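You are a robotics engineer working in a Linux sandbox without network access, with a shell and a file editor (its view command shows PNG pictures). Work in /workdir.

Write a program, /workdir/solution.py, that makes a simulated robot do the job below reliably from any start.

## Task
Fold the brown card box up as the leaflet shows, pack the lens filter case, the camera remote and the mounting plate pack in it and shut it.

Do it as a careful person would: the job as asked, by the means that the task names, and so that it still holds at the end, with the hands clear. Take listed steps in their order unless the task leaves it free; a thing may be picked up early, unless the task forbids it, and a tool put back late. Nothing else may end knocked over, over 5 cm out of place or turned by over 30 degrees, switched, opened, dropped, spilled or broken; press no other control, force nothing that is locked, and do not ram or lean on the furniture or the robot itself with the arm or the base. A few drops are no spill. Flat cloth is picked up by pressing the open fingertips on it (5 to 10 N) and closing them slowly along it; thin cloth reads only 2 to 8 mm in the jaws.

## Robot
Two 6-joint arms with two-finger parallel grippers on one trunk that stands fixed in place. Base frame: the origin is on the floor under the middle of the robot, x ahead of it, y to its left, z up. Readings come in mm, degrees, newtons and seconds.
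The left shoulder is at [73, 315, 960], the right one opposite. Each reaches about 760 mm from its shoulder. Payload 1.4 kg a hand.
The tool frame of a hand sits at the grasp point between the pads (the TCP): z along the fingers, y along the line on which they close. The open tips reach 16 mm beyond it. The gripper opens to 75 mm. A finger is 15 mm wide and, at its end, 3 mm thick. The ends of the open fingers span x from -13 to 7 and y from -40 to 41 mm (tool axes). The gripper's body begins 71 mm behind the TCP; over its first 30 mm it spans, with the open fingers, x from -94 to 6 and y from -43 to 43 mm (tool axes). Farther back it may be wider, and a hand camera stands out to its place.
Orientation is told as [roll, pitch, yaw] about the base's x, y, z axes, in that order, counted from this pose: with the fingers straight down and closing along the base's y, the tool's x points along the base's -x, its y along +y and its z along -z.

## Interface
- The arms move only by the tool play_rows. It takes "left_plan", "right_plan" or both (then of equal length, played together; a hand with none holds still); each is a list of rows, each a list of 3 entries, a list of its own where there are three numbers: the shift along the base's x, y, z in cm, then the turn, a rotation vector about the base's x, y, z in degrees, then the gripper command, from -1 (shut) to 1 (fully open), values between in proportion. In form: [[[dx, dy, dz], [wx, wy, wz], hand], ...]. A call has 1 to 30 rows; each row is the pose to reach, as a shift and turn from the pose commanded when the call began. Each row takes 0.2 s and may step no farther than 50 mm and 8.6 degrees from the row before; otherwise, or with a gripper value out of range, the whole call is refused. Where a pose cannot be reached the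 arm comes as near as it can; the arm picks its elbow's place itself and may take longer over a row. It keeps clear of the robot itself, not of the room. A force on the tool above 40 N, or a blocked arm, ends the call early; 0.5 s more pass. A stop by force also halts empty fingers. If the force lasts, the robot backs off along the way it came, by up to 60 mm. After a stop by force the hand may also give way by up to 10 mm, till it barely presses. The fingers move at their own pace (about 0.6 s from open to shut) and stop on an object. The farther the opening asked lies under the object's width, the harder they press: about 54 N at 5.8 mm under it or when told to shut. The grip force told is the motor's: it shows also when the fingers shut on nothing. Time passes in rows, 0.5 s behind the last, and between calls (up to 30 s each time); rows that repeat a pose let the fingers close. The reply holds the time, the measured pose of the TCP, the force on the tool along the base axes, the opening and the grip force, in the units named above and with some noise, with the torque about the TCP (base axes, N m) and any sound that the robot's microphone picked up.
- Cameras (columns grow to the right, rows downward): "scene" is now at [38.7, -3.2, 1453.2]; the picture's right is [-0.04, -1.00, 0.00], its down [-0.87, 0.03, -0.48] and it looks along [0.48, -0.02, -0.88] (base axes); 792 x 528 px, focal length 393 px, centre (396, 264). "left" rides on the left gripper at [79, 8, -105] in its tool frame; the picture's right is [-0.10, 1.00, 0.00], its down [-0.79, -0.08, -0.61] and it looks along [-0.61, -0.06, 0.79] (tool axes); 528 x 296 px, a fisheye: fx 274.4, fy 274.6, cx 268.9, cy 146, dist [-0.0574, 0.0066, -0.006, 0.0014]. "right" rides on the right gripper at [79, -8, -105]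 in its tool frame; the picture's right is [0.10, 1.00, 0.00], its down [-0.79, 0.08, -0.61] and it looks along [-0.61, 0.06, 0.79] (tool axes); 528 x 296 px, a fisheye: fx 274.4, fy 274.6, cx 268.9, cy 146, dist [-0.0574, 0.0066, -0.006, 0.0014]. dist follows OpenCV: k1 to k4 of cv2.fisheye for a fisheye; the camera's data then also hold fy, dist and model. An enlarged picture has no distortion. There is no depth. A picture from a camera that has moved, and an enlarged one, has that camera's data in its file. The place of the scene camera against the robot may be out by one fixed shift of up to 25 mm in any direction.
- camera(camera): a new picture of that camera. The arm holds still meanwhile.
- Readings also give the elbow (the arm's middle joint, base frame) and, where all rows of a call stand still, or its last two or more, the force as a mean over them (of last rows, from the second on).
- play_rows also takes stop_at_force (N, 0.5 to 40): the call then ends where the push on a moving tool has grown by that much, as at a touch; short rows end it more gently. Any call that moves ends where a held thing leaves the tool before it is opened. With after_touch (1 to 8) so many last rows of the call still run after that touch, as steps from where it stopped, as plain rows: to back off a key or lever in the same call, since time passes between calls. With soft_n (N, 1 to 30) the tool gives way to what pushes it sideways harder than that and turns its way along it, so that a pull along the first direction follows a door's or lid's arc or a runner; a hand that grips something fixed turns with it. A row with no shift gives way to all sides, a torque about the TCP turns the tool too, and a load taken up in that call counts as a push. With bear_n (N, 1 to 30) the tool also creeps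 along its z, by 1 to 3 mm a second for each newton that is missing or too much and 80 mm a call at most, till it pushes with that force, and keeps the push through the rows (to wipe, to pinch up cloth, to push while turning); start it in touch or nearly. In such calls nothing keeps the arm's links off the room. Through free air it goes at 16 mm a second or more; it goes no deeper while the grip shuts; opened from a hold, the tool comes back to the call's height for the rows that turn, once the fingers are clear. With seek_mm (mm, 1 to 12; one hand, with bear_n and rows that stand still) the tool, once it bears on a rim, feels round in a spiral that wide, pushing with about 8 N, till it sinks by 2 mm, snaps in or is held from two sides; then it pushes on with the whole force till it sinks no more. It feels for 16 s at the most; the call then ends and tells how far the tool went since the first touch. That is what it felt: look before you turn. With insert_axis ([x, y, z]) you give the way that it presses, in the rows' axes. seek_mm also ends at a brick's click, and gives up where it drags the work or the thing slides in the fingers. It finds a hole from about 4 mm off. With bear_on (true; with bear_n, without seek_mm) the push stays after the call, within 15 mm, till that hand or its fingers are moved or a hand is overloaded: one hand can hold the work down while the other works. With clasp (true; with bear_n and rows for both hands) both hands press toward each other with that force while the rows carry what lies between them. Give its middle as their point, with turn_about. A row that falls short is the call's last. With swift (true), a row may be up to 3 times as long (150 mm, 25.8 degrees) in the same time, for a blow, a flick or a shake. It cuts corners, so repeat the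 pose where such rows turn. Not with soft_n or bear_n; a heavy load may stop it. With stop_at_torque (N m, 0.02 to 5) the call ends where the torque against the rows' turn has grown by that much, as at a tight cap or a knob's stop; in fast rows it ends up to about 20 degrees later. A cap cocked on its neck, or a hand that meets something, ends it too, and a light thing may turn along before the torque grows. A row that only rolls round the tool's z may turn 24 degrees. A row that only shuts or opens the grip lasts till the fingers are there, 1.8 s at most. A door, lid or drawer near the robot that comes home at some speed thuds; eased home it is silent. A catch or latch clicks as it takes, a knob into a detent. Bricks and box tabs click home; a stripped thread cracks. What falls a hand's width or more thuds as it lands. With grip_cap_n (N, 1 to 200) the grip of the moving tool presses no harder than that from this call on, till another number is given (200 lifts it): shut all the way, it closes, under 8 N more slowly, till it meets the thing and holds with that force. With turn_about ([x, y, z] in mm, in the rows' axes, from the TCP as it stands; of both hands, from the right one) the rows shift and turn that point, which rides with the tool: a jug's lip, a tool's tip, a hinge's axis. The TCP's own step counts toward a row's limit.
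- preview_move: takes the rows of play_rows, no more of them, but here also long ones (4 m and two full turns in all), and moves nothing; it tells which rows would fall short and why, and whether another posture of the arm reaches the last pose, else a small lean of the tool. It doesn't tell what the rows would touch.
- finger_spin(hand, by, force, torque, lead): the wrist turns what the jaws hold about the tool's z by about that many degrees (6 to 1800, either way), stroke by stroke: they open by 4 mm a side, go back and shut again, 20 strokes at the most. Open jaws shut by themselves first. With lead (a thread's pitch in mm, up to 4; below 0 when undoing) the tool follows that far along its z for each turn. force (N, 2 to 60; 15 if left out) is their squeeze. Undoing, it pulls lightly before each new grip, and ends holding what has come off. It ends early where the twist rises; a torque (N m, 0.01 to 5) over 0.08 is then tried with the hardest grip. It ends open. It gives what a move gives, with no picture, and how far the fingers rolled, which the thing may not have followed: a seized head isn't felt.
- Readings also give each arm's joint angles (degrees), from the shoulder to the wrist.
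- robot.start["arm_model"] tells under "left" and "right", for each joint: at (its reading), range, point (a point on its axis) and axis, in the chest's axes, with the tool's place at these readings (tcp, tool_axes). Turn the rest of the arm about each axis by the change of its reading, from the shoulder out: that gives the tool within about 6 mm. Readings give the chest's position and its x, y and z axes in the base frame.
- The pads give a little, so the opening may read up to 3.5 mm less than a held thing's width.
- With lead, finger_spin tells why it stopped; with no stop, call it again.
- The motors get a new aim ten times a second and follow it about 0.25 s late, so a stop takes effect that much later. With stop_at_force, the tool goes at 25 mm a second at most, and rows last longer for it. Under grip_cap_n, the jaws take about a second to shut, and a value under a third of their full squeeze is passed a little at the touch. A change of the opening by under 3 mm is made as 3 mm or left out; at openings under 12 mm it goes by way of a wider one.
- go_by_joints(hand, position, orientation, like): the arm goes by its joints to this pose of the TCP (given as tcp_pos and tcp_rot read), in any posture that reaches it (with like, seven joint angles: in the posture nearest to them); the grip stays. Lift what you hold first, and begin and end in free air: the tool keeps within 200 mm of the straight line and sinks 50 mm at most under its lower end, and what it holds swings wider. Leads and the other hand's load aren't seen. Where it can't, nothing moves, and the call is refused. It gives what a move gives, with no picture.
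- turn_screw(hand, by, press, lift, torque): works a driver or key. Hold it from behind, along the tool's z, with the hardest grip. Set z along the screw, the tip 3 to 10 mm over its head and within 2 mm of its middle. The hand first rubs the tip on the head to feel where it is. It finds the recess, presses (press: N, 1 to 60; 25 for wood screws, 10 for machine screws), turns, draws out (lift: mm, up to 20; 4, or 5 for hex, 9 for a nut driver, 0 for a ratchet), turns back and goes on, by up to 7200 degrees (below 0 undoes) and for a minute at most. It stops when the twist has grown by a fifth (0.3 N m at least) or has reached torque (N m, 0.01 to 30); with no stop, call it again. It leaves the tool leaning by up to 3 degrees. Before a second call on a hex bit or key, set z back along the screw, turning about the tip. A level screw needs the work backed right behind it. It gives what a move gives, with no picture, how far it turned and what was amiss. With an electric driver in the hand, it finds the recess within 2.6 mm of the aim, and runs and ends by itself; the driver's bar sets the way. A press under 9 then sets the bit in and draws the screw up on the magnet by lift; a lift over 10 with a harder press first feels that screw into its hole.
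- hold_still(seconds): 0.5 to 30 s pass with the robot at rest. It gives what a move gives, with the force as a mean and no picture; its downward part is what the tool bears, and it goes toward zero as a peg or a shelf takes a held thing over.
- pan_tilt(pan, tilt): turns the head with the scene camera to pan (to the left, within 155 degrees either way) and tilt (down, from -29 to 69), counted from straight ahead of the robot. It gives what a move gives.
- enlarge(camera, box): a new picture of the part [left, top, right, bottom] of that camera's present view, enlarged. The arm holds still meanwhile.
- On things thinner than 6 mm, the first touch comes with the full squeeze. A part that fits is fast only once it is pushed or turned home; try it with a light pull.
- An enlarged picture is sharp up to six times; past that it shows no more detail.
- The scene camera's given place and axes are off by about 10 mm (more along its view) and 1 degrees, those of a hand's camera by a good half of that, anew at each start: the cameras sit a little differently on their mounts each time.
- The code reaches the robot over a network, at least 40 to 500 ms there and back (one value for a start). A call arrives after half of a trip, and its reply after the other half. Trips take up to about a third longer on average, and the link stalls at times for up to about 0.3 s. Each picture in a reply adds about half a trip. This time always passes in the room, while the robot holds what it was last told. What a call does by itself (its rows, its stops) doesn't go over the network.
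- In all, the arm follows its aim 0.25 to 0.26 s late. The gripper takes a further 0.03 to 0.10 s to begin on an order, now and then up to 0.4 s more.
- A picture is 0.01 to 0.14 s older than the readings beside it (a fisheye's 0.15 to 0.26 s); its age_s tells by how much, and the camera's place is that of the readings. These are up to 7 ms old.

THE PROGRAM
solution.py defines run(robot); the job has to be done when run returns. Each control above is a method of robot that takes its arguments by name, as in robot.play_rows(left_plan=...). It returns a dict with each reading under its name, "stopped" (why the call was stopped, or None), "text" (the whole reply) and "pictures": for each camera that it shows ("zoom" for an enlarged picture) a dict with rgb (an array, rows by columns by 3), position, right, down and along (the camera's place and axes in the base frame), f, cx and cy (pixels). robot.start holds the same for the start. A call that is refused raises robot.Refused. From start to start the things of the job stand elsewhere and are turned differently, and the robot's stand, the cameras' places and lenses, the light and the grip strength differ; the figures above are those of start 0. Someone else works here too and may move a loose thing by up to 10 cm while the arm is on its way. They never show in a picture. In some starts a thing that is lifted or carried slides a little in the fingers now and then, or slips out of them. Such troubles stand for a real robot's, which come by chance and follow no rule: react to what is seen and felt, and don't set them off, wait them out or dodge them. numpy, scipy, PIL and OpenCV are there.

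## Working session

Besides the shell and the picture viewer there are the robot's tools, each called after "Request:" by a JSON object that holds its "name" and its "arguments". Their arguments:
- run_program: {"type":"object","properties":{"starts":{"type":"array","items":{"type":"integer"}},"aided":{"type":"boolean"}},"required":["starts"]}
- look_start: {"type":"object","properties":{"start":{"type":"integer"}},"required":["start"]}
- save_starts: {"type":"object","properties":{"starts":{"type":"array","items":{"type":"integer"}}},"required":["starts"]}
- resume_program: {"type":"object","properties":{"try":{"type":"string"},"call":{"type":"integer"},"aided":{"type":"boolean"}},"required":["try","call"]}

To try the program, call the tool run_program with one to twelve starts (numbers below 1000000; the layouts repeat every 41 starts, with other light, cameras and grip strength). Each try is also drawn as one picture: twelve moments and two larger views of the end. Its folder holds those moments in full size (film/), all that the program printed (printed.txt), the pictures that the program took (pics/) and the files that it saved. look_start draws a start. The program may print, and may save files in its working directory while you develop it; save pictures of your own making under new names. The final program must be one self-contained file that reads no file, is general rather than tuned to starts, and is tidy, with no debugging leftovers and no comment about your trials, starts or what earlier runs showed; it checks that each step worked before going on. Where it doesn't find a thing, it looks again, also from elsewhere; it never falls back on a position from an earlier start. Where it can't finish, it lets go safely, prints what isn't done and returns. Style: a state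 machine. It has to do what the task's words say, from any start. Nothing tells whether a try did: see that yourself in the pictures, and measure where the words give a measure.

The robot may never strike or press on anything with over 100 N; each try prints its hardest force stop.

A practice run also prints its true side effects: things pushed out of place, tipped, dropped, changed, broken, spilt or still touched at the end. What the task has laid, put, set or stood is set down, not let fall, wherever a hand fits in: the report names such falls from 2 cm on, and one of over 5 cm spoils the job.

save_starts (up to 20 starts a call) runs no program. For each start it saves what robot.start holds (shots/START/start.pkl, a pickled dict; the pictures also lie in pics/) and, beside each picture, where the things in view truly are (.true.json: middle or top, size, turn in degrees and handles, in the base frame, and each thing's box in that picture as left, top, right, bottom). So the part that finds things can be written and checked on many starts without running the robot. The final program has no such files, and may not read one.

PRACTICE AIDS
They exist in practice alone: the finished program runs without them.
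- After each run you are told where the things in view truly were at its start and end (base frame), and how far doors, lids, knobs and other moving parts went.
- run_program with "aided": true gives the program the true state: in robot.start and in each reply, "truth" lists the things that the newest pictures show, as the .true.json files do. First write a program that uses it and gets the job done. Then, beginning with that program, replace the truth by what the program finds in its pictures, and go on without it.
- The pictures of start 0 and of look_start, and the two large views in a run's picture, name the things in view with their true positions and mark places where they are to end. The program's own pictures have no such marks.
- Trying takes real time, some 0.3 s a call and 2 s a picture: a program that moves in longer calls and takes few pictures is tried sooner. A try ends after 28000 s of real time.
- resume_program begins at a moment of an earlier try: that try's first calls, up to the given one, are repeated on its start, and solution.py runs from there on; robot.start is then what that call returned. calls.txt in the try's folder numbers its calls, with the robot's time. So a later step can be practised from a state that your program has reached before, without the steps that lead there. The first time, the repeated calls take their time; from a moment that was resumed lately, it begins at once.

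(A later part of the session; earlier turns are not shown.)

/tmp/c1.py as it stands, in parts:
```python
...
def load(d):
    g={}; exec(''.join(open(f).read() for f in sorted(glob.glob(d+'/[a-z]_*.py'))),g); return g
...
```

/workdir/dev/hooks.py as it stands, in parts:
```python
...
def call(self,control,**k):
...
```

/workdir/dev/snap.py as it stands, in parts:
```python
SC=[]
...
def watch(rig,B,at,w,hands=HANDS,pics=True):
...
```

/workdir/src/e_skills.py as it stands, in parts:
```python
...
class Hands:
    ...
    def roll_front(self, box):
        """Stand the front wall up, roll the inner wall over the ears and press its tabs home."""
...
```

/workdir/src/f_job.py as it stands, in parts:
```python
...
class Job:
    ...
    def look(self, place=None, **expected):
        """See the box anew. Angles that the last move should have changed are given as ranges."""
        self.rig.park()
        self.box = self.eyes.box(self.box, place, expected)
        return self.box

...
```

```bash
cd /workdir && cat src/d_vision.py | head -c 29500
```

```text
# ---------------------------------------------------------------------------------------------
# Pictures
# ---------------------------------------------------------------------------------------------

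CELL = 3.0
GROUND = grid(np.arange(120, 900, CELL), np.arange(-810, 810, CELL), [TABLE]).reshape(260, 540, 3)


def ground_cells(points):
    return (points[..., :2] - GROUND[0, 0, :2]) / CELL


def ground_mask(outlines, margin):
    mask = np.zeros(GROUND.shape[:2], np.uint8)
    for outline in outlines:
        cv2.fillConvexPoly(mask, cv2.convexHull(np.int32(np.round(ground_cells(outline)[:, ::-1]))), 1)
    return cv2.dilate(mask, disc(margin / CELL))


class View:
    """A picture and its camera, in the rig's frame."""

    def __init__(self, picture, sign):
        flip = vec(1, sign, 1)
        smooth = cv2.GaussianBlur(np.float32(picture["rgb"][:, ::sign]), (0, 0), 0.7)
        red, green, blue = np.moveaxis(np.log(smooth + 8), -1, 0)
        self.light, self.redness, self.greenness = (red + green + blue) / 3, red - green, green - (red + blue) / 2
        self.warmth = red - blue + np.log((285 - smooth[..., 2]) / (285 - smooth[..., 0])) / 2
        self.size = vec(*red.shape[::-1])
        self.position = flip * picture["position"]
        self.axes = np.stack([sign * flip * picture["right"], flip * picture["down"], flip * picture["along"]], axis=1)
        self.focal = picture["f"]
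        self.centre = vec(picture["cx"] if sign > 0 else self.size[0] - picture["cx"], picture["cy"]) - 0.5
        self.fisheye = picture.get("dist")

    def project(self, points):
        local = (points - self.position) @ self.axes
        flat, depth = local[..., :2], local[..., 2]
        if self.fisheye is None:
            return self.centre + self.focal * flat / np.maximum(depth, 1)[..., None]
        radius = length(flat) + 1e-9
        angle = np.minimum(np.arctan2(radius, depth), 1.5)
        bent = angle * np.polyval([*self.fisheye[::-1], 1], angle**2)
        return self.centre + self.focal * flat * (bent / radius)[..., None]

    def shows(self, points, shut_fingers=True):
        """Whether points lie in the picture and, for a hand's camera, clear of the fingers."""
        pixels = self.project(points)
        inside = ((pixels > 1) & (pixels < self.size - 2)).all(axis=-1)
        if self.fisheye is not None and shut_fingers:
            across, down = np.moveaxis((pixels - self.centre) / self.focal, -1, 0)
            inside &= (np.hypot(across, down) < 0.98) & (abs(across) > np.minimum(down + 0.29, 0.65))
        return inside

    def sample(self, image, points):
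        pixels = np.float32(self.project(points))
        rows = pixels.reshape(-1, pixels.shape[-2], 2)
        values = cv2.remap(image, rows, None, cv2.INTER_LINEAR, borderMode=cv2.BORDER_REPLICATE)
        return values.reshape(pixels.shape[:-1])

    def pixel_size(self, point):
        return length(point - self.position) / self.focal

    def silhouette(self, solids):
        """A mask of convex solids that are given by their corners."""
        mask = np.zeros(self.light.shape, np.uint8)
        for corners in np.int32(16 * self.project(solids)):
            cv2.fillConvexPoly(mask, cv2.convexHull(corners), 1, shift=4)
        return mask

    def from_ground(self, image):
        """A map of the table as this camera would see it."""
        corners = GROUND[[0, 0, -1, -1], [0, -1, -1, 0]]
        warp = cv2.getPerspectiveTransform(np.float32(ground_cells(corners)[:, ::-1]), np.float32(self.project(corners)))
        return cv2.warpPerspective(image, warp, self.light.shape[::-1], borderMode=cv2.BORDER_REPLICATE)


def disc(radius):
    return cv2.getStructuringElement(cv2.MORPH_ELLIPSE, (2 * round(radius) + 1,) * 2)


def covered(image, mask):
    return cv2.mean(image, mask)[0] * cv2.countNonZero(mask)


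def best_place(score, place, step, turning):
    """The place near a given one that scores highest."""
    simplex = np.vstack([np.zeros(3), np.diag([step, step, turning])])
    result = optimize.minimize(lambda shift: -score(place.shifted(*shift)), simplex[0], method="Nelder-Mead",
                               options={"initial_simplex": simplex, "xatol": 0.15, "fatol": np.inf, "maxfev": 150})
    return place.shifted(*result.x)


# ---------------------------------------------------------------------------------------------
# The flat blank, and the cameras and arms measured against it
# ---------------------------------------------------------------------------------------------

def cut_edges(spacing):
    """Points along the blank's outline, the way outward from each, and the panel that each is on."""
    outlines = [np.array([(a, b, 0) for a, b in panel[3]], float) for panel in PANELS.values()]
    rows = []
    for index, outline in enumerate(outlines):
        for start, end in zip(outline, np.roll(outline, -1, axis=0)):
            out = np.cross(unit(end - start), UP)
            out *= np.sign(out @ (start - outline.mean(axis=0)))
            count = round(length(end - start) / spacing)
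            rows += [(start + (end - start) * (step + 0.5) / count, out, index) for step in range(count)]
    points, outs, panels = map(np.array, zip(*rows))
    free = np.min([outside(points + 7 * outs, outline) for outline in outlines], axis=0) > 0
    return points[free], outs[free], panels[free]


EDGE_POINTS, EDGE_OUTS, EDGE_PANELS = cut_edges(6)
FLUTED = (abs(EDGE_OUTS[:, 0]) > 0.6) & np.isin(EDGE_PANELS, [
    index for index, name in enumerate(PANELS) if name.startswith(("near", "far"))])


def find_table_edge(view, box):
    """The x at which the floor gives way to the table."""
    warmth = view.sample(view.warmth, GROUND)
    drop = np.clip(warmth[:-4] - warmth[4:], -0.1, 0.5) * (1 - ground_mask(box.solids(), 15)[2:-2])
    x = GROUND[2:-2, 0, 0]
    return x[np.argmax(drop[:, abs(GROUND[0, :, 1]) < 450].mean(axis=1) * (x < box.place.x - 50))]


def find_blank(view):
    """The place at which the flat blank's outline fits the picture best, and how well."""
    warmth = view.sample(view.warmth, GROUND)
    places, scores = [], []
    for yaw in range(-75, 76, 3):
        kernel = np.zeros((281, 281), np.float32)
        for offset in (-14, -9, -4, 4, 9, 14):
            cells = np.int32(np.round((EDGE_POINTS + offset * EDGE_OUTS) @ turn(2, yaw).T / CELL)) + 140
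            np.add.at(kernel, (cells[:, 0], cells[:, 1]), -np.sign(offset) / (3 * len(cells)))
        _, score, _, (column, row) = cv2.minMaxLoc(cv2.filter2D(warmth, -1, kernel))
        places.append(Place(*GROUND[row, column, :2], yaw))
        scores.append(score)
    return places[np.argmax(scores)], max(scores)


def card_colours(view, place):
    """The warmth of the card and of the table, taken on both sides of the flat blank's outline."""
    shown = view.shows(place.world(EDGE_POINTS))
    inside, beyond = (view.sample(view.warmth, place.world(EDGE_POINTS + offset * EDGE_OUTS))[shown]
                      for offset in (-10, 10))
    return np.percentile(inside, 60), np.percentile(beyond, 40)


def card_map(view, card, table):
    """From 1 on brown card to -1 on the table."""
    span = np.clip(card - table, 0.5, 0.85)
    return np.float32(np.clip(4 * (view.warmth - table) / span - 2, -1, 1))


def match_outline(view, place, reach):
    """Points of the blank's outline, the way across it, how far that way the picture has it, and how clearly."""
    points, outs = place.world(EDGE_POINTS), EDGE_OUTS @ place.axes.T
    points[:, 2] += CARD * (((points - view.position) * outs).sum(-1) > 0)
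    shown = view.shows(points)
    points, outs = points[shown], outs[shown]
    across = unit(np.cross(points - view.position, np.cross(outs, UP)))
    across *= np.sign((across * outs).sum(-1))[:, None]
    step = max(0.5, reach / 12)
    offsets = step * np.arange(-round(reach / step) - 4, round(reach / step) + 5)
    card = card_map(view, *card_colours(view, place))
    profiles = view.sample(card, points[:, None] + across[:, None] * offsets[:, None])
    drops = ndimage.correlate1d(profiles, vec(1, 1.5, 1.5, 1, 0, -1, -1.5, -1.5, -1) / 10, axis=1)[:, 3:-3]
    best = 1 + np.argmax(drops[:, 1:-1] - 0.2 * abs(offsets[4:-4]) / reach, axis=1)
    before, peak, after = (drops[np.arange(len(best)), best + k] for k in (-1, 0, 1))
    fraction = np.clip((after - before) / (2 * np.maximum(2 * peak - before - after, 1e-3)), -0.5, 0.5)
    return points, across, offsets[best + 3] + step * fraction, np.clip(2 * peak - 0.3, 0, 1)


def locate_camera(view, place, reach, spread):
    """Move a view's camera so that it sees the flat blank where the picture shows it.

    Gives the covariance of the camera's shift and turn, and the share of the outline that fits.
    """
    position, axes = view.position, view.axes
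    prior, change = np.diag(np.repeat(spread, 3) ** -2.0), np.zeros(6)
    for reach in np.geomspace(reach, 3, 8):
        if view.shows(place.world(EDGE_POINTS)).sum() < 20:
            return np.linalg.inv(prior), 0.0
        points, across, offsets, clarity = match_outline(view, place, reach)
        slopes = -np.hstack([across, np.radians(np.cross(points - view.position, across))])
        step = np.zeros(6)
        for _ in range(4):
            misses = offsets - slopes @ step
            weights = clarity / (1 + (misses / (reach / 4 + 0.3))**2)**2 / 1.5**2
            information = slopes.T @ (weights[:, None] * slopes) + prior
            step = np.linalg.solve(information, slopes.T @ (weights * offsets) - prior @ change)
        change += step
        view.position, view.axes = position + change[:3], rotation(change[3:]) @ axes
    return np.linalg.inv(information), np.mean((clarity > 0.3) & (abs(misses) < 1.5))


class HandCamera:
    """Pictures of the flat blank from one hand. They show how its arm and its camera's mount are off."""

    SPREAD = np.concatenate([(1.5, 2, 2, 3, 3, 3), [1.5] * 6, [5] * 3, [0.6] * 3])
    MIDDLE = vec(0, 20, 90, 70, 0, 0)

    def __init__(self, hand, view, told):
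        self.hand, self.lens = hand, view
        self.offset, self.mount = (view.position - told.position) @ told.axes, told.axes.T @ view.axes
        self.errors = np.zeros(len(self.SPREAD))
        self.views, self.poses, self.weights = [], [], []

    def viewpoints(self, box, count):
        """Poses above the blank that show much of its outline and differ widely in their joint angles."""
        random, outline = np.random.default_rng(0), box.place.world(EDGE_POINTS)
        poses, joints = [], []
        for a, b, z, yaw, tilt_x, tilt_y in random.uniform((-150, -380, 75, 0, -30, -30), (130, 230, 110, 360, 30, 30), (2500, 6)):
            axes = rotation(vec(tilt_x, tilt_y, 0)) @ turn(2, yaw) @ FINGERS_DOWN
            tip = box.place.point(a, b, z)
            pose, body = aim(self.hand, tip, axes, 0), tip + HAND_BODY @ axes.T
            angles, margin = inverse_kinematics(self.hand, pose.position, axes)
            if margin > 10 and tip[0] > 290 and (body > (230, -np.inf, TABLE + 90)).all() and body[:, 0].max() < box.place.x + 170:
                self.lens.position, self.lens.axes = self.camera(pose, self.errors)
                if (self.lens.shows(outline) & (length(outline - self.lens.position) < 380)).sum() > 70:
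                    poses.append(pose)
                    joints.append(angles * (2, 2, 1, 1, 1.5, 0.5))
        chosen, joints = [0], np.array(joints)
        while len(chosen) < min(count, len(poses)):
            chosen.append(np.argmax(length(joints[:, None] - joints[chosen]).min(axis=1)))
        return [poses[index] for index in sorted(chosen, key=lambda index: joints[index, 5])]

    def all_poses(self):
        return Pose(np.array([pose.position for pose in self.poses]), np.array([pose.axes for pose in self.poses]))

    def arm(self, errors):
        return Arm(self.hand, errors[:6] - errors[6:12] * self.MIDDLE / 100, 1 + errors[6:12] / 100)

    def camera(self, told, errors):
        tool = self.arm(errors).true(told)
        return tool.position + tool.axes @ (self.offset + errors[12:15]), tool.axes @ rotation(errors[15:]) @ self.mount

    def locate(self, place, reach, spread):
        self.weights = []
        for view, position, axes in zip(self.views, *self.camera(self.all_poses(), self.errors)):
            view.position, view.axes = position, axes
            covariance, fit = locate_camera(view, place, reach, spread)
            covariance += np.diag(np.repeat((1, 0.2), 3) ** 2)
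            self.weights.append((fit > 0.5) * np.linalg.inv(np.linalg.cholesky(covariance)))

    def misses(self, errors, place, other_place):
        """How far the cameras, carried from one place of the blank to another, lie from where the arm has them."""
        position, axes = self.camera(self.all_poses(), errors)
        seen = place.world(other_place.local(position)) - [view.position for view in self.views]
        turns = place.axes @ other_place.axes.T @ axes @ [view.axes.T for view in self.views]
        misses = np.hstack([seen, Rotation.from_matrix(turns).as_rotvec(degrees=True)])
        return np.concatenate([np.einsum("nij,nj->ni", self.weights, misses).ravel(), errors / self.SPREAD])


def calibrate_arms(cameras, first_place):
    """Fit the errors of both arms to their pictures, and give the blank's place that goes with them."""
    place, values = first_place, np.zeros(3 + 2 * len(HandCamera.SPREAD))

    def misses(values):
        parts = [camera.misses(errors, place, first_place.shifted(*values[:3]))
                 for camera, errors in zip(cameras, np.split(values[3:], 2))]
        return np.concatenate(parts + [values[:3] / (15, 15, 1.5)])

    for reach, spread in ((45, (25, 4)), (24, (15, 4)), (10, (15, 4))):
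        for camera in cameras:
            camera.locate(place, reach, spread)
        values = optimize.least_squares(misses, values, loss="cauchy", f_scale=2.5, max_nfev=25).x
        place = first_place.shifted(*values[:3])
        for camera, errors in zip(cameras, np.split(values[3:], 2)):
            camera.errors = errors
    return place


# ---------------------------------------------------------------------------------------------
# Finding the box and the things
# ---------------------------------------------------------------------------------------------

CHAINS = (("front", "top", "inner"), ("back", "lid", "flap"))


class BoxFit:
    """Fits the box to a picture: its silhouette to the card's colour, its cut edges to their flutes.

    Sharp steps of colour count double, as sunlit card throws a soft brown glow on the table.
    Nothing counts where the background itself has the card's colour.
    """

    def __init__(self, view, colours, background, former):
        self.view, self.former = view, former
        self.pixel = view.pixel_size(former.place.origin)
        fine, coarse = (cv2.GaussianBlur(view.warmth, (0, 0), size / self.pixel) for size in (0.6, 8))
        card = (card_map(view, *colours) + 2 * np.clip((fine - coarse) / 0.12, -1, 1)) / 3
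        self.trust = (1 - view.from_ground(background)) / 2
        self.card = self.trust * (card - 1 + self.trust) * (view.greenness > -0.15)
        corners = np.sqrt(np.maximum(cv2.cornerMinEigenVal(view.light, 3), 0))
        self.flutes = np.clip(cv2.GaussianBlur(corners, (0, 0), 1.0) / 0.04, 0, 1)

    def score(self, box):
        turns, shifts = box.transforms()
        panels = EDGE_PANELS[FLUTED]
        edges = np.einsum("nij,nj->ni", turns[panels], EDGE_POINTS[FLUTED]) + shifts[panels]
        mask = self.view.silhouette(SOLIDS @ np.swapaxes(turns, 1, 2) + shifts[:, None])
        return covered(self.card, mask) * self.pixel**2 + 40 * self.view.sample(self.flutes, edges).sum()

    def quality(self, box):
        """The step across the silhouette's outline, from 0 to 1."""
        mask, band = self.view.silhouette(box.solids()), disc(5 / self.pixel)
        within, around = mask - cv2.erode(mask, band), cv2.dilate(mask, band) - mask
        step = cv2.mean(self.card, within)[0] - cv2.mean(self.card, around)[0]
        return step / 2 / max(cv2.mean(self.trust, around)[0], 0.5)

    def slide(self, box, step):
        return box.changed(best_place(lambda place: self.score(box.changed(place)), box.place, step, step / 3))

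    def fold(self, box, ranges, doubt=0):
        """The best of all combinations of angles. Doubt is the price of leaving the former ones."""
        trials = [box.changed(**dict(zip(ranges, angles))) for angles in grid(*ranges.values())]
        change = np.array([sum(abs(trial.angles[name] - self.former.angles[name]) for name in ranges) for trial in trials])
        return trials[np.argmax([self.score(trial) for trial in trials] - doubt * np.log1p(change / 3))]

    def search(self, box, expected):
        """Try the expected ranges of angles: together for panels that hang on one another, then singly."""
        for chain in CHAINS:
            names = [name for name in chain if name in expected]
            if len(names) > 1:
                box = self.fold(box, {name: np.linspace(*expected[name], 20 if len(names) == 2 else 9) for name in names})
        for name, (low, high) in expected.items():
            box = self.fold(box, {name: np.arange(low, high + 1, 1.5)})
        return box

    def polish(self, box, expected):
        for name in list(PANELS)[1:]:
            low, high = expected.get(name, (0, max(self.former.angles[name] + 5, 96)))
            for reach, step in ((24, 2), (1.5, 0.5)):
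                angles = np.unique(np.clip(box.angles[name] + np.arange(-reach, reach + step, step), low, high))
                box = self.fold(box, {name: angles}, 0 if name in expected else 60)
        return box

    def fit(self, places, expected):
        guess = self.former.changed(**{name: np.mean(limits) for name, limits in expected.items()})
        box = max((self.slide(guess.changed(place), 12) for place in places), key=self.score)
        for step in (6, 3):
            box = self.slide(self.search(box, expected), step)
        return self.slide(self.polish(box, expected), 1.5)


def ring(radius, count=8):
    return radius * turn(2, np.arange(count) * 360 / count)[..., 0]


class ItemFit:
    """Finds a thing in a picture: the case by its green, the pack by its red, the remote by its buttons."""

    BUTTONS = np.array([(0, 25.5, ITEM_HEIGHT), (-8.3, 2.5, ITEM_HEIGHT), (8.3, 2.5, ITEM_HEIGHT), (0, -15.5, ITEM_HEIGHT)])
    PROBES = BUTTONS[:, None] + vec(1.45, 1, 1, 1)[:, None, None] * np.vstack([ring(2.2), ring(6.8)])

    def __init__(self, view, name, box):
        self.view, self.name, self.buttons = view, name, name == "camera remote"
        self.tone = {"lens filter case": np.clip(np.minimum(view.greenness - 0.09, 0.04 - view.redness), -0.07, 0.3),
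                     "mounting plate pack": np.clip(np.minimum(-view.greenness - 0.08, view.redness - 0.3), -0.07, 0.3),
                     "camera remote": view.redness}[name]
        self.hidden = view.silhouette(box.standing())
        self.colour = None

    def tune(self, seed):
        """Map the colour from -1 for a spot's surroundings to 1 for the spot. What the box may hide counts as 0."""
        within, around = (self.view.sample(self.tone, seed + np.vstack([ring(radius, 24) for radius in radii]))
                          for radii in ((10, 16, 22), (52, 60)))
        level = max(0, 0.7 * np.median(around) + 0.3 * np.percentile(within, 70))
        self.colour = np.float32(np.clip((self.tone - level) / 0.07, self.hidden - 1.0, 1))

    def marks(self, place):
        """How well each of the remote's buttons stands out from the colourless ring around it."""
        probes = place.world(self.PROBES)
        values = np.vstack([self.view.sample(self.tone, probes[0]), -self.view.sample(self.view.light, probes[1:])])
        tint = np.maximum(0, abs(self.view.sample(self.view.greenness, probes[:, 8:])) - 0.08)
        return np.tanh((values[:, :8].mean(axis=1)[:, None] - values[:, 8:]) / 0.5) - 4 * tint

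    def mask(self, place):
        return self.view.silhouette(item_corners(self.name, place)[None])

    def score(self, place):
        return self.marks(place).mean() if self.buttons else covered(self.colour, self.mask(place))

    def quality(self, place):
        if self.buttons:
            marks = np.sort(self.marks(place), axis=1)[:, 1:5].mean(axis=1)
            return min(marks.mean() - 0.12, 2 * marks.min())
        mask, pixel = self.mask(place), self.view.pixel_size(place.origin)
        around = cv2.dilate(mask, disc(10 / pixel)) - cv2.dilate(mask, disc(4 / pixel))
        within, beyond = self.colour[mask > 0], self.colour[around > 0]
        if not beyond.size:
            return 0.0
        return (within > 0.45).sum() / max(np.count_nonzero(within), within.size / 2) - 2 * (beyond > 0).mean()

    def seeds(self, region):
        """Spots within a region of the ground map that have the thing's colour and about its size."""
        size, least, count = (5, 0.04, 24) if self.buttons else (18, 0.01, 4)
        top = self.view.sample(self.tone, GROUND + ITEM_HEIGHT * UP)
        blobs = cv2.GaussianBlur(top, (0, 0), size / CELL) - cv2.GaussianBlur(top, (0, 0), 2 * size / CELL)
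        peaks = (blobs == cv2.dilate(blobs, disc(2 * size / CELL))) & (blobs > least) & (region > 0)
        peaks &= self.view.shows(GROUND, shut_fingers=False)
        return GROUND[peaks][np.argsort(-blobs[peaks])[:count]] + ITEM_HEIGHT * UP

    def fit(self, seed):
        """The place near a seed at which the thing fits best, and the quality of that fit."""
        if self.buttons:
            places = [Place(*(seed - turn(2, yaw) @ self.BUTTONS[0])[:2], yaw) for yaw in range(0, 360, 8)]
        else:
            self.tune(seed)
            places = [best_place(self.score, Place(*seed[:2], yaw), 6, 10) for yaw in range(0, 180, 30)]
        place = best_place(self.score, max(places, key=self.score), 3, 6)
        return place, self.quality(place)

    def find(self, region):
        """Places that may be the thing's, the likeliest first."""
        fits = sorted(map(self.fit, self.seeds(region)), key=lambda fit: -fit[1])
        return [place for place, quality in fits if quality > 0.3]


class Eyes:
    """All that the job knows of the table comes from here."""

    def __init__(self, rig):
        self.rig = rig
        self.head, self.cameras, self.last_seen = None, {}, {}
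        self.colours, self.background, self.room, self.table_edge = None, None, None, None

    def picture(self, camera):
        real = camera if camera == "scene" else self.rig.real(camera)
        return self.rig.call("camera", camera=real)["pictures"][real]

    def from_head(self, picture):
        view = View(picture, self.rig.sign)
        view.position, view.axes = self.head.position, self.head.axes
        return view

    def from_hand(self, hand):
        view, camera = View(self.picture(hand), self.rig.sign), self.cameras[hand]
        view.position, view.axes = camera.camera(self.rig.told(hand), camera.errors)
        return view

    def enlarged(self, points, margin):
        pixels, size = self.head.project(points) + 0.5, self.head.size
        if self.rig.sign < 0:
            pixels[:, 0] = size[0] - pixels[:, 0]
        needed = np.ptp(pixels, axis=0) + 2 * margin / self.head.pixel_size(points.mean(axis=0))
        half = size * np.clip((needed / size).max(), 1 / 6, 1) / 2
        middle = np.clip((pixels.min(axis=0) + pixels.max(axis=0)) / 2, half, size - half)
        box = [round(value) for value in (*(middle - half), *(middle + half))]
        return self.from_head(self.rig.call("enlarge", camera="scene", box=box)["pictures"]["zoom"])

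    def blank(self):
        """Find the flat blank, and mirror the rig if its front wall points to the right."""
        for pan, tilt in ((0, 55), (0, 62), (15, 48), (-15, 48)):
            self.rig.call("pan_tilt", pan=pan, tilt=tilt)
            picture = self.picture("scene")
            places, scores = zip(*(find_blank(View(picture, sign * self.rig.sign)) for sign in (1, -1)))
            if scores[1] > scores[0]:
                self.rig.mirror()
            self.head, box = View(picture, self.rig.sign), Box(places[np.argmax(scores)])
            if self.align_head(box, 24) > 0.5:
                return box
        raise Stuck("the flat blank is not to be seen")

    def align_head(self, box, reach):
        view = self.enlarged(box.corners(), 40)
        fit = locate_camera(view, box.place, reach, (25, 1.5))[1]
        self.head.position, self.head.axes = view.position, view.axes
        self.colours = card_colours(view, box.place)
        return fit

    def survey(self):
        """Find the blank, and measure the arms and all cameras against it while it lies still."""
        for _ in range(3):
            box = self.blank()
            for hand in HANDS:
                camera = self.cameras[hand] = HandCamera(hand, View(self.picture(hand), self.rig.sign), self.rig.told(hand))
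                self.rig.move(**{hand: [jaws(0)]})
                for pose in camera.viewpoints(box, 18):
                    self.rig.travel(hand, pose)
                    self.rig.wait(0.5)
                    camera.views.append(View(self.picture(hand), self.rig.sign))
                    camera.poses.append(self.rig.told(hand))
                self.rig.park()
            former = self.head.project(box.corners())
            if self.align_head(box, 8) < 0.5 or length(self.head.project(box.corners()) - former).max() > 1.5:
                continue
            place = calibrate_arms(self.cameras.values(), box.place)
            if min(np.any(camera.weights, axis=(1, 2)).sum() for camera in self.cameras.values()) >= 8:
                self.rig.arms = {hand: camera.arm(camera.errors) for hand, camera in self.cameras.items()}
                self.head.position = place.world(box.place.local(self.head.position))
                self.head.axes = place.axes @ box.place.axes.T @ self.head.axes
                self.map_table(Box(place))
                return Box(place)
        raise Stuck("the arms cannot be measured against the blank")

    def map_table(self, box):
        """Note what the table looks like without the blank and the things, and where it has room."""
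        view = self.from_head(self.picture("scene"))
        self.table_edge = find_table_edge(view, box)
        items = [item_corners(name, item) for name, item in self.items(box).items()]
        taken, beyond_edge = ground_mask([*box.solids(), *items], 20) > 0, GROUND[..., 0] < self.table_edge + 6
        card = cv2.dilate(view.sample(card_map(view, *self.colours), GROUND), disc(1))
        self.background = np.float32(np.where(beyond_edge, 1, np.where(taken, -1, card)))
        warmth = view.sample(view.warmth, GROUND)
        table = ~taken & ~beyond_edge & (GROUND[..., 0] < box.place.x + 150) & (abs(GROUND[..., 1]) < 450)
        strange = (warmth > np.percentile(warmth[table], 90) + 0.12) | (view.sample(view.greenness, GROUND) > 0.1)
        strange = cv2.morphologyEx(np.uint8(strange & ~taken | beyond_edge), cv2.MORPH_OPEN, disc(2))
        parts = ndimage.label(cv2.morphologyEx(1 - strange, cv2.MORPH_OPEN, disc(8)))[0]
        self.room = CELL * ndimage.distance_transform_edt(parts == np.argmax(np.bincount(parts[table])[1:]) + 1)

    def room_at(self, points):
        """How far points lie from the table's edges and from whatever stands on it for good."""
        return ndimage.map_coordinates(self.room, np.moveaxis(ground_cells(points), -1, 0), order=1)

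    def box(self, former, goal, expected):
        """The box as it is now. It may have gone to a goal, and some of its angles may have changed within ranges."""
        places = [former.place] + ([goal] if goal else [])
        for margin in (35, 150, 300):
            limits = [former.changed(place, **{name: ends[end] for name, ends in expected.items()})
                      for place in places for end in (0, 1)]
            view = self.enlarged(np.concatenate([box.corners() for box in limits]), margin)
            fit = BoxFit(view, self.colours, self.background, former)
            box = fit.fit(places, expected)
            if fit.quality(box) > 0.5 and view.shows(box.corners()).all():
                return box
            places = places + [box.place]
        raise Stuck("the box is not to be seen as expected")

    def table_views(self):
        """Ever closer views of the whole table, the last ones from the hands."""
        yield self.from_head(self.picture("scene"))
        for y in (300, -300):
            yield self.enlarged(grid((200, 800), (y - 340, y + 340), [TABLE]), 0)
        for hand, side in zip(HANDS, (1, -1)):
            for y, yaw in ((330, -80), (430, 0), (330, 70), (120, -90)):
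                tip = vec(400, side * y, TABLE + 235)
                self.rig.travel(hand, aim(hand, tip, tilted_into_reach(hand, tip, turn(2, side * yaw) @ FINGERS_DOWN)))
                self.rig.move(**{hand: [jaws(0)]}, rest=2)
                view = self.from_hand(hand)
                self.rig.park()
                yield view

    def search(self, name, box):
        """Look for a thing all over the table. What the head finds has to bear a close look."""
        region = np.uint8((GROUND[..., 0] > self.table_edge) & (abs(GROUND[..., 1]) < 680))
        for view in self.table_views():
            for place in ItemFit(view, name, box).find(region):
```

```bash
cd /workdir && cat src/d_vision.py | tail -c +29400 && cat > dev/x1.py <<'E'
def experiment(job):
    rig=job.rig
    SC.append(rig.call('camera',camera='scene')['pictures']['scene'])
    watch(rig,job.box,(0,85,40),260,hands=('left',))
    job.hands.roll_front(job.box)
    job.look(front=(20, 92), top=(0, 90), inner=(0, 100), near=(60, 92), far=(60, 92))
E
tools/resume.py 083_start14 336 front dev/snap.py dev/x1.py; cat tools/mont.py
```

```text
     for view in self.table_views():
            for place in ItemFit(view, name, box).find(region):
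                found = place if view.fisheye else self.item(name, place, box)
                if found:
                    return found
        raise Stuck(f"the {name} is not to be seen")

    def items(self, box):
        """The places of the three things."""
        for name in ITEMS:
            former = self.last_seen.get(name)
            self.last_seen[name] = former and self.item(name, former, box) or self.search(name, box)
        return dict(self.last_seen)

    def item(self, name, near, box, hand=None):
        """A close look from the head or a hand for a thing near a place. None if it is not there."""
        corners = item_corners(name, near)
        view = self.from_hand(hand) if hand else self.enlarged(corners, 40)
        return next(iter(ItemFit(view, name, box).find(ground_mask([corners], 20))), None)
import cv2,numpy as np,glob,sys,os
# usage: mont.py rundir pattern cols width [indices]
cv2.imwrite('view/a.png',np.zeros((8,8,3),np.uint8)); d=sys.argv[1]
if d=='last': d=sorted(glob.glob('runs/*'))[-1]
elif not os.path.isdir(d): d=sorted(glob.glob(f'runs/{d}*'))[-1]
fs=sorted(glob.glob(f'{d}/{sys.argv[2]}'),key=lambda f:os.path.basename(f))
cols=int(sys.argv[3]);w=int(sys.argv[4])
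if len(sys.argv)>5: fs=eval('fs[%s]'%sys.argv[5]) if ':' in sys.argv[5] else [fs[int(i)] for i in sys.argv[5].split(',')]
ims=[]
for f in fs:
    im=cv2.imread(f)
    if not ims: h=int(w*im.shape[0]/im.shape[1])
    im=cv2.resize(im,(w,h),interpolation=cv2.INTER_AREA);cv2.putText(im,os.path.basename(f)[:-4],(4,16),0,.5,(0,0,255),2);ims.append(im)
while len(ims)%cols: ims.append(ims[0]*0)
cv2.imwrite('view/a.png',np.vstack([np.hstack(ims[i:i+cols]) for i in range(0,len(ims),cols)]));print(d,len(fs))
```

Request:
{"name": "resume_program", "arguments": {"try": "083_start14", "call": 336, "aided": true}}

```text
start 14: the program ran to its end; ended at 485 s after 53 calls; force stops 1, the hardest at 40 N; side effects: none; picture: runs/084_start14/film.png
truly, at the start (base frame, mm): brown card box middle [355.0, 134.0, 741.0], turned -170.0 degrees; lens filter case middle [676.0, 185.0, 748.0], turned 150.0 degrees; brown card box inside top [356.0, 132.0, 743.0], turned -170.0 degrees; camera remote middle [378.0, 469.0, 748.0], turned -31.0 degrees; mounting plate pack middle [622.0, -454.0, 748.0], turned -9.0 degrees; brown card box right back ear middle [257.0, -4.0, 741.0], turned to 0.0 degrees (shut 90.0, open 0.0); brown card box front wall middle [334.0, 253.0, 741.0], turned to -0.0 degrees (shut 90.0, open 0.0); brown card box right lid wing middle [290.0, -123.0, 741.0], turned to 0.0 degrees (shut 90.0, open 0.0); brown card box wall top middle [328.0, 285.0, 741.0], turned to -0.0 degrees (shut 90.0, open 0.0); brown card box back wall middle [377.0, 14.0, 741.0], turned to -0.0 degrees (shut 90.0, open 0.0); brown card box inner wall middle [322.0, 317.0, 741.0], turned to -0.0 degrees (shut 90.0, open 0.0); brown card box right front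 ear middle [215.0, 228.0, 741.0], turned to -0.0 degrees (shut 90.0, open 0.0); brown card box lid middle [397.0, -100.0, 741.0], turned to 0.0 degrees (shut 90.0, open 0.0); brown card box left front ear middle [453.0, 271.0, 741.0], turned to -0.0 degrees (shut 90.0, open 0.0); brown card box right side middle [236.0, 112.0, 741.0], turned to 0.0 degrees (shut 90.0, open 0.0); brown card box left side middle [474.0, 155.0, 741.0], turned to 0.0 degrees (shut 90.0, open 0.0)
truly, at the end (base frame, mm): brown card box middle [395.0, 140.0, 741.0], turned -169.0 degrees; lens filter case middle [676.0, 185.0, 748.0], turned 150.0 degrees; brown card box inside top [395.0, 138.0, 743.0], turned -169.0 degrees; camera remote middle [378.0, 469.0, 748.0], turned -31.0 degrees; mounting plate pack middle [622.0, -454.0, 748.0], turned -9.0 degrees; brown card box wall top middle [378.0, 226.0, 801.0], turned to 83.2 degrees (shut 90.0, open 0.0); brown card box right front ear middle [316.0, 214.0, 772.0], turned to 89.6 degrees (shut 90.0, open 0.0); brown card box front wall middle [377.0, 230.0, 771.0], turned to 89.6 degrees (shut 90.0, open 0.0); brown card box inner wall middle [378.0, 223.0, 772.0], turned to 96.0 degrees (shut 90.0, open 0.0); brown card box left front ear middle [439.0, 239.0, 772.0], turned to 89.6 degrees (shut 90.0, open 0.0); brown card box right side middle [305.0, 122.0, 771.0], turned to 89.0 degrees (shut 90.0, open 0.0); brown card box lid flap middle [464.0, -202.0, 742.0], turned to 0.4 degrees (shut 90.0, open 0.0); brown card box right lid wing middle [335.0, -118.0, 742.0], turned to 0.2 degrees (shut 90.0, open 0.0)
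truly, parts that move: brown card box right back ear turns from 90 (shut) to 0 (open) degrees: 0 at the start, -1.3 to 149.7 on the way, 86.6 at the end; brown card box front wall turns from 90 (shut) to 0 (open) degrees: -0 at the start, -0.2 to 92 on the way, 89.6 at the end; brown card box right lid wing turns from 90 (shut) to 0 (open) degrees: 0 at the start, 0 to 0.2 on the way, 0.2 at the end; brown card box wall top turns from 90 (shut) to 0 (open) degrees: -0 at the start, -0.3 to 83.5 on the way, 83.2 at the end; brown card box back wall turns from 90 (shut) to 0 (open) degrees: -0 at the start, -0.9 to 1.7 on the way, 0 at the end; brown card box inner wall turns from 90 (shut) to 0 (open) degrees: -0 at the start, -0.2 to 126.2 on the way, 96 at the end; brown card box right front ear turns from 90 (shut) to 0 (open) degrees: -0 at the start, -1.3 to 150.6 on the way, 89.6 at the end; brown card box lid turns from 90 (shut) to 0 (open) degrees: 0 at the start, -0.1 to 1.2 on the way, -0 at the end
```

```bash
cd /workdir && tools/L 14; python3 tools/mont.py last 'pics/*zoom*.png' 4 400
```

```text
runs/084_start14
342 travel 1301 l [-63.6 357.8 241.3] 30.4 [ 0.8  0.4 -0.3] [-37, 6, 0, 93, 81, 92, -37] (394,145,11) n=79 f=75 nf=88 ff=88
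344 move 1302 l [-63.3 357.6 241.4] 30.4 [ 0.5 -0.1 -0.7] [-37, 6, 0, 93, 81, 92, -37] (394,145,11) n=79 f=75 nf=88 ff=88
346 move 1304 l [-63.3 357.7 241.5] 30.4 [-0.1 -0.3 -0.4] [-37, 6, 0, 93, 81, 92, -37] (394,145,11) n=79 f=75 nf=88 ff=88
348 travel 1511 l [-38.9 172.3 119.9] 30.4 [ 0.  -0.4  0.8] [-20, 13, 0, 119, 51, 62, -10] (394,145,11) n=79 f=75 nf=88 ff=88
350 move 1512 l [-40.9 180.2  66.7] 72.0 [0.1 0.2 1. ] [-36, 50, 0, 107, 68, 34, -51] (394,145,11) n=79 f=75 nf=88 ff=88
352 move 431 l [-42.4 177.6  64.5] 72.0 [0.1 0.1 0.6] [-35, 50, 0, 107, 67, 34, -50] (394,145,11) n=79 f=75 nf=88 ff=88
354 move 1518 l [-42.6  64.4  56.5] 60.9 [-0.9  7.   9.2] [2, 20, 0, 128, 24, 65, 15] (394,145,11) n=79 f=76 nf=100 ff=98 c1=92 c2=8 c3=76
356 move 1519 l [-43.6  66.   51. ] 51.9 [-1.6  7.  35.9] [11, 22, 0, 121, 32, 82, 23] (394,145,11) n=79 f=78 nf=97 ff=96 c1=92 c2=5 c3=89
358 move 1521 l [-43.4  66.1  50.2] 50.2 [-1.   6.4 35.3] [15, 24, 0, 117, 37, 88, 26] (394,145,11) f=80 nf=96 ff=95 c1=91 c2=4 c3=95
360 move 1522 l [-43.4  80.5  50.2] 23.1 [ 0.3  3.7 32.3] [13, 24, 0, 118, 38, 89, 24] (394,145,11) n=82 f=82 nf=90 c1=90 c2=4 c3=115
362 move 1535 l [-42.1  81.9  50.8] 19.5 [ 5.4  2.7 20.5] [9, 45, 0, 92, 65, 81, 17] (394,145,11) n=84 f=84 nf=90 c1=90 c2=12 c3=118
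364 move 1537 l [-46.5  83.9  46.3] 18.1 [12.7  1.4 30.6] [8, 47, 0, 92, 65, 80, 17] (394,145,11) n=84 f=84 nf=90 c1=90 c2=16 c3=121
366 move 1539 l [-46.5  85.4  46.7] 13.9 [13.4  1.7 30.3] [8, 46, 0, 92, 66, 81, 17] (394,145,12) n=86 f=86 nf=90 c1=90 c2=23 c3=125
  ! 367 g go stopped in row 2 (left hand): the force on the tool passed its limit at 40 N (the readings are from after the stop)
368 move 1539 l [-49.5  80.4  39. ] 23.7 [ 0.6 -1.3  1.5] [8, 48, 0, 93, 64, 80, 18] (394,145,12) n=86 f=86 nf=90 c1=90 c2=22 c3=126
370 move 1539 l [-52.   88.   31.7] 8.4 [ 8.2 -0.8 25.7] [9, 48, 0, 93, 63, 82, 18] (394,144,12) n=88 f=88 nf=90 c1=90 c2=55 c3=124
372 move 1537 l [-52.6  87.8  25.1] 14.9 [-0.4  1.7 29.6] [9, 48, 0, 94, 61, 83, 18] (393,144,11) n=88 f=88 nf=90 c1=90 c2=70 c3=103
374 move 1539 l [-52.7  88.1  24.8] 11.1 [-0.6  0.8 29.7] [9, 48, 0, 94, 61, 83, 18] (393,144,11) n=88 f=88 nf=90 c1=90 c2=70 c3=106
376 move 1539 l [-52.7  89.2  24.7] 15.1 [-2.1  1.  29.3] [9, 48, 0, 94, 61, 83, 18] (393,144,11) n=88 f=88 nf=90 c1=90 c2=69 c3=106
378 move 1539 l [-52.8  89.5  24.6] 8.4 [ 2.5 -0.4 29. ] [9, 48, 0, 94, 62, 83, 17] (393,144,11) n=88 f=88 nf=90 ff=90 c1=90 c2=71 c3=109
  ! 379 g go heard: click, click
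380 move 1542 l [-48.1  92.   29.5] 30.2 [-0.   1.   8.1] [9, 48, 0, 94, 62, 84, 18] (395,140,11) n=89 f=89 nf=90 c1=90 c2=84 c3=96
382 move 1543 l [-43.   86.7  92.2] 30.4 [ 0.2  0.3 -0.8] [11, 26, 0, 105, 57, 88, 22] (395,140,11) n=89 f=89 nf=90 ff=90 c1=90 c2=83 c3=96
384 move 1310 l [-43.2  86.8  92.2] 30.4 [ 1.2 -0.4 -0.7] [11, 26, 0, 105, 57, 88, 22] (395,140,11) n=89 f=89 nf=90 ff=90 c1=90 c2=83 c3=96
340 roll_front -> True
386 travel 373 l [-62.4 355.7 240.4] 30.4 [ 1.5  0.3 -0.8] [-37, 7, 0, 93, 80, 92, -37] (395,140,11) n=89 f=89 nf=90 ff=90 c1=90 c2=83 c3=96
388 travel 373 l [-62.5 356.2 240.5] 30.4 [-0.6  0.1 -0.8] [-37, 7, 0, 93, 80, 92, -37] (395,140,11) n=89 f=89 nf=90 ff=90 c1=90 c2=83 c3=96
    389 (382,137,11) n=91 f=86 c1=92 c3=80 | true nf:90
end 389 clock 484.1 (395,140,11) n=89 f=89 nf=90 ff=90 fb=86 nb=87 c1=90 c2=83 c3=96 case [284.4  -9.4] z0 t0 remote [ 46.1 326.2] z0 t0 pack [ 109.5 -626.4] z0 t0
runs/084_start14 26
```

View /workdir/view/a.png

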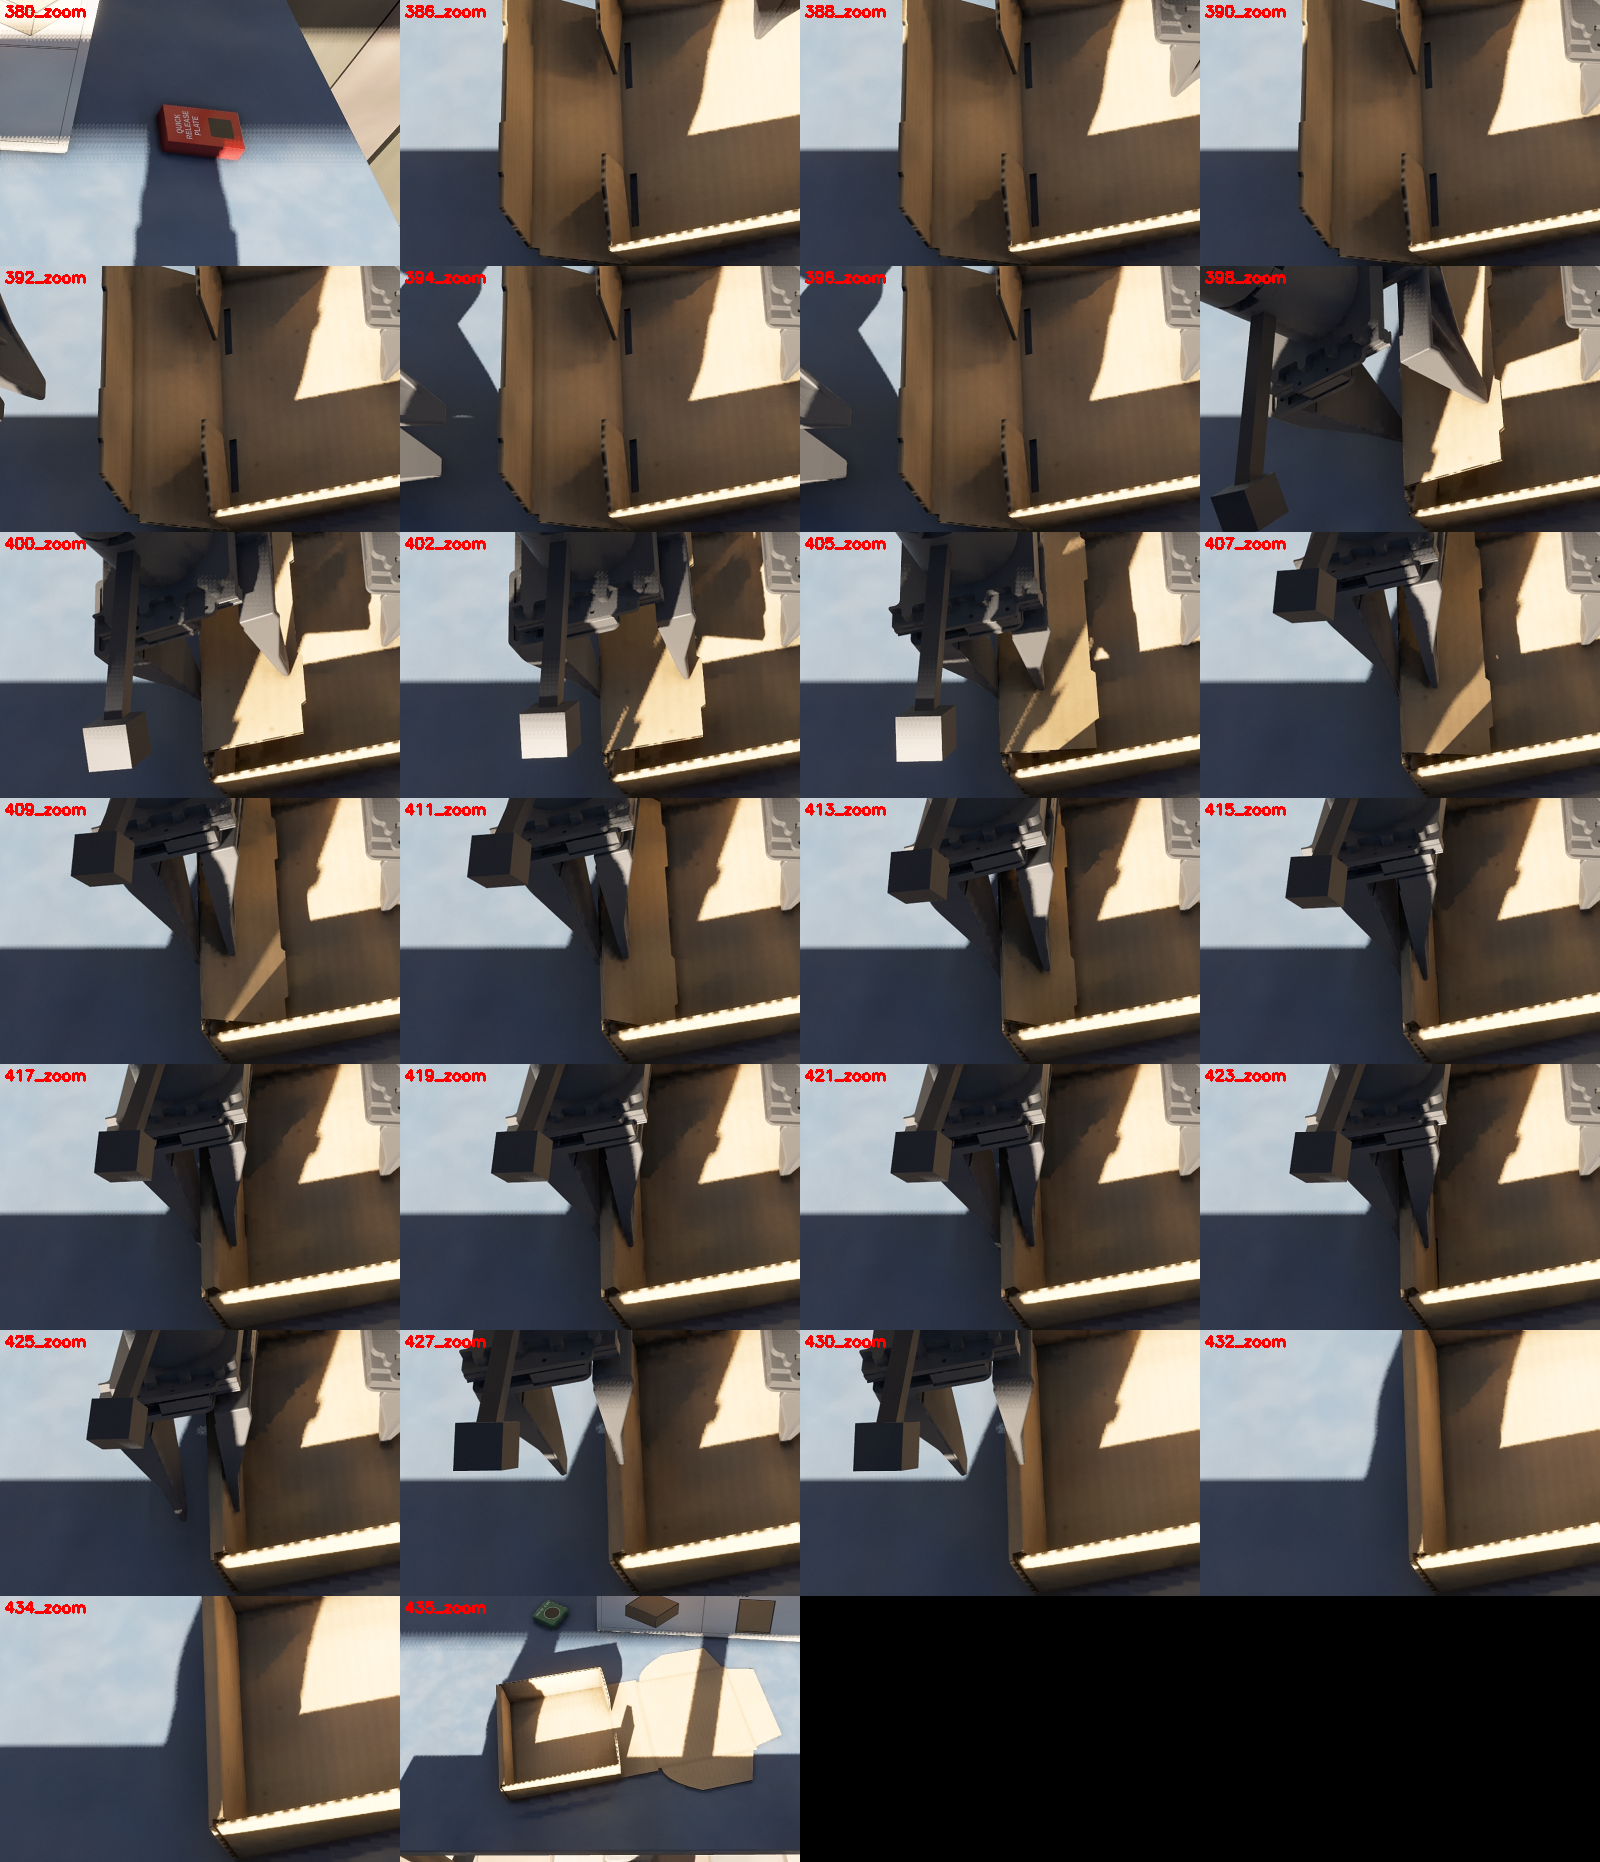

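```bash
cd /workdir && python3 - <<'E'
import pickle,glob
for d in sorted(glob.glob('runs/08[03]_start*'))+sorted(glob.glob('runs/077_start*')):
    try: D=pickle.load(open(d+'/data.pkl','rb'))
    except: continue
    out=[]
    for e in D:
        if e['tag']=='box' and e['true'] and e['true'][3]['front']>48 and e['true'][3]['near wing']<5:
            t=e['truth']; a=e['true'][3]; n=e['now'][3]
            out.append('%d true %.0f %.0f %.0f (%s) est %.0f %.0f %.0f'%(e['n'],a['front'],a['top'],a['inner'],''.join(k[0] for k in('front wall','wall top','inner wall') if k in e['fresh']),n['front'],n['top'],n['inner']))
    print(d[5:],' | '.join(out[:3]))
E
sed -n 330,365p runs/083_start14/calls.txt | cut -c1-200
```

```text
080_start10 383 true 90 72 107 (fwi) est 92 0 78 | 410 true 52 39 71 (fwi) est 56 24 88 | 438 true 90 83 96 (fwi) est 90 83 97
080_start13 
080_start14 
080_start18 377 true 90 80 100 (fwi) est 90 83 97 | 387 true 88 83 97 () est 88 83 97
080_start26 
080_start28 402 true 90 82 98 (fwi) est 90 83 97 | 411 true 90 83 97 () est 90 83 97
080_start3 458 true 90 80 99 (fwi) est 90 83 97 | 466 true 90 83 97 () est 90 83 97
080_start32 449 true 90 81 99 (fwi) est 90 83 97 | 458 true 89 83 97 () est 89 83 97
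080_start37 393 true 90 80 99 (fwi) est 90 83 97 | 402 true 90 83 97 () est 90 83 97
080_start38 
083_start10 415 true 90 71 108 (fwi) est 90 6 80 | 444 true 90 83 96 (fwi) est 90 83 97 | 462 true 90 83 96 (fwi) est 90 83 97
083_start11 367 true 90 89 90 (fwi) est 90 83 97 | 378 true 90 83 97 () est 90 83 97
083_start13 364 true 90 88 91 (fwi) est 90 83 97 | 375 true 90 83 97 () est 90 83 97
083_start14 361 true 90 71 108 (fwi) est 92 0 80 | 390 true 90 82 98 (fwi) est 90 83 97 | 401 true 90 83 97 () est 90 83 97
083_start18 353 true 90 72 107 (fwi) est 90 1 82 | 383 true 90 89 91 (fwi) est 90 83 97 | 394 true 89 83 97 () est 89 83 97
083_start22 354 true 52 36 72 (fwi) est 56 14 80 | 384 true 90 81 99 (fwi) est 90 83 97 | 395 true 90 83 97 () est 90 83 97
083_start25 331 true 90 88 91 (fwi) est 90 83 97 | 349 true 90 88 91 (fwi) est 90 83 97 | 360 true 90 83 97 () est 90 83 97
083_start26 419 true 90 89 91 (fwi) est 90 83 97 | 438 true 90 89 91 (fwi) est 90 83 97 | 449 true 91 83 97 () est 91 83 97
083_start3 426 true 90 82 97 (fwi) est 90 83 97 | 437 true 90 83 97 () est 90 83 97
083_start38 408 true 90 81 98 (fwi) est 91 83 97 | 419 true 90 83 97 () est 90 83 97
083_start39 447 true 52 36 73 (fwi) est 56 12 89
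083_start4 367 true 90 80 99 (fwi) est 90 83 97 | 377 true 90 83 97 () est 90 83 97
077_start0 361 true 90 82 97 (fwi) est 90 83 97 | 370 true 90 83 97 () est 90 83 97
077_start5 355 true 90 80 99 (fwi) est 90 83 97 | 364 true 90 83 97 () est 90 83 97
077_start6 379 true 90 90 89 (fwi) est 90 83 97 | 388 true 89 83 97 () est 89 83 97
077_start8 384 true 90 88 91 (fwi) est 90 83 97 | 393 true 89 83 97 () est 89 83 97
330 427.0 s play_rows
331 428.4 s go_by_joints
332 430.1 s go_by_joints
333 430.2 s enlarge
334 431.0 s enlarge
335 431.4 s enlarge
336 431.6 s enlarge
337 433.6 s go_by_joints
338 435.2 s play_rows
339 438.2 s play_rows
340 439.3 s go_by_joints
341 442.0 s play_rows
342 442.8 s play_rows
343 447.1 s play_rows
344 449.4 s play_rows
345 450.6 s play_rows
346 452.7 s play_rows
347 455.8 s play_rows
348 457.6 s play_rows
349 459.5 s play_rows
350 461.9 s play_rows
351 464.4 s play_rows
352 466.2 s play_rows
353 468.3 s play_rows
354 470.1 s play_rows
355 472.2 s play_rows
356 473.4 s play_rows
357 474.7 s play_rows
358 477.7 s play_rows
359 479.1 s go_by_joints
360 480.9 s go_by_joints
361 481.0 s enlarge
362 482.0 s enlarge
363 482.3 s enlarge
364 482.5 s enlarge
365 484.5 s go_by_joints
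```

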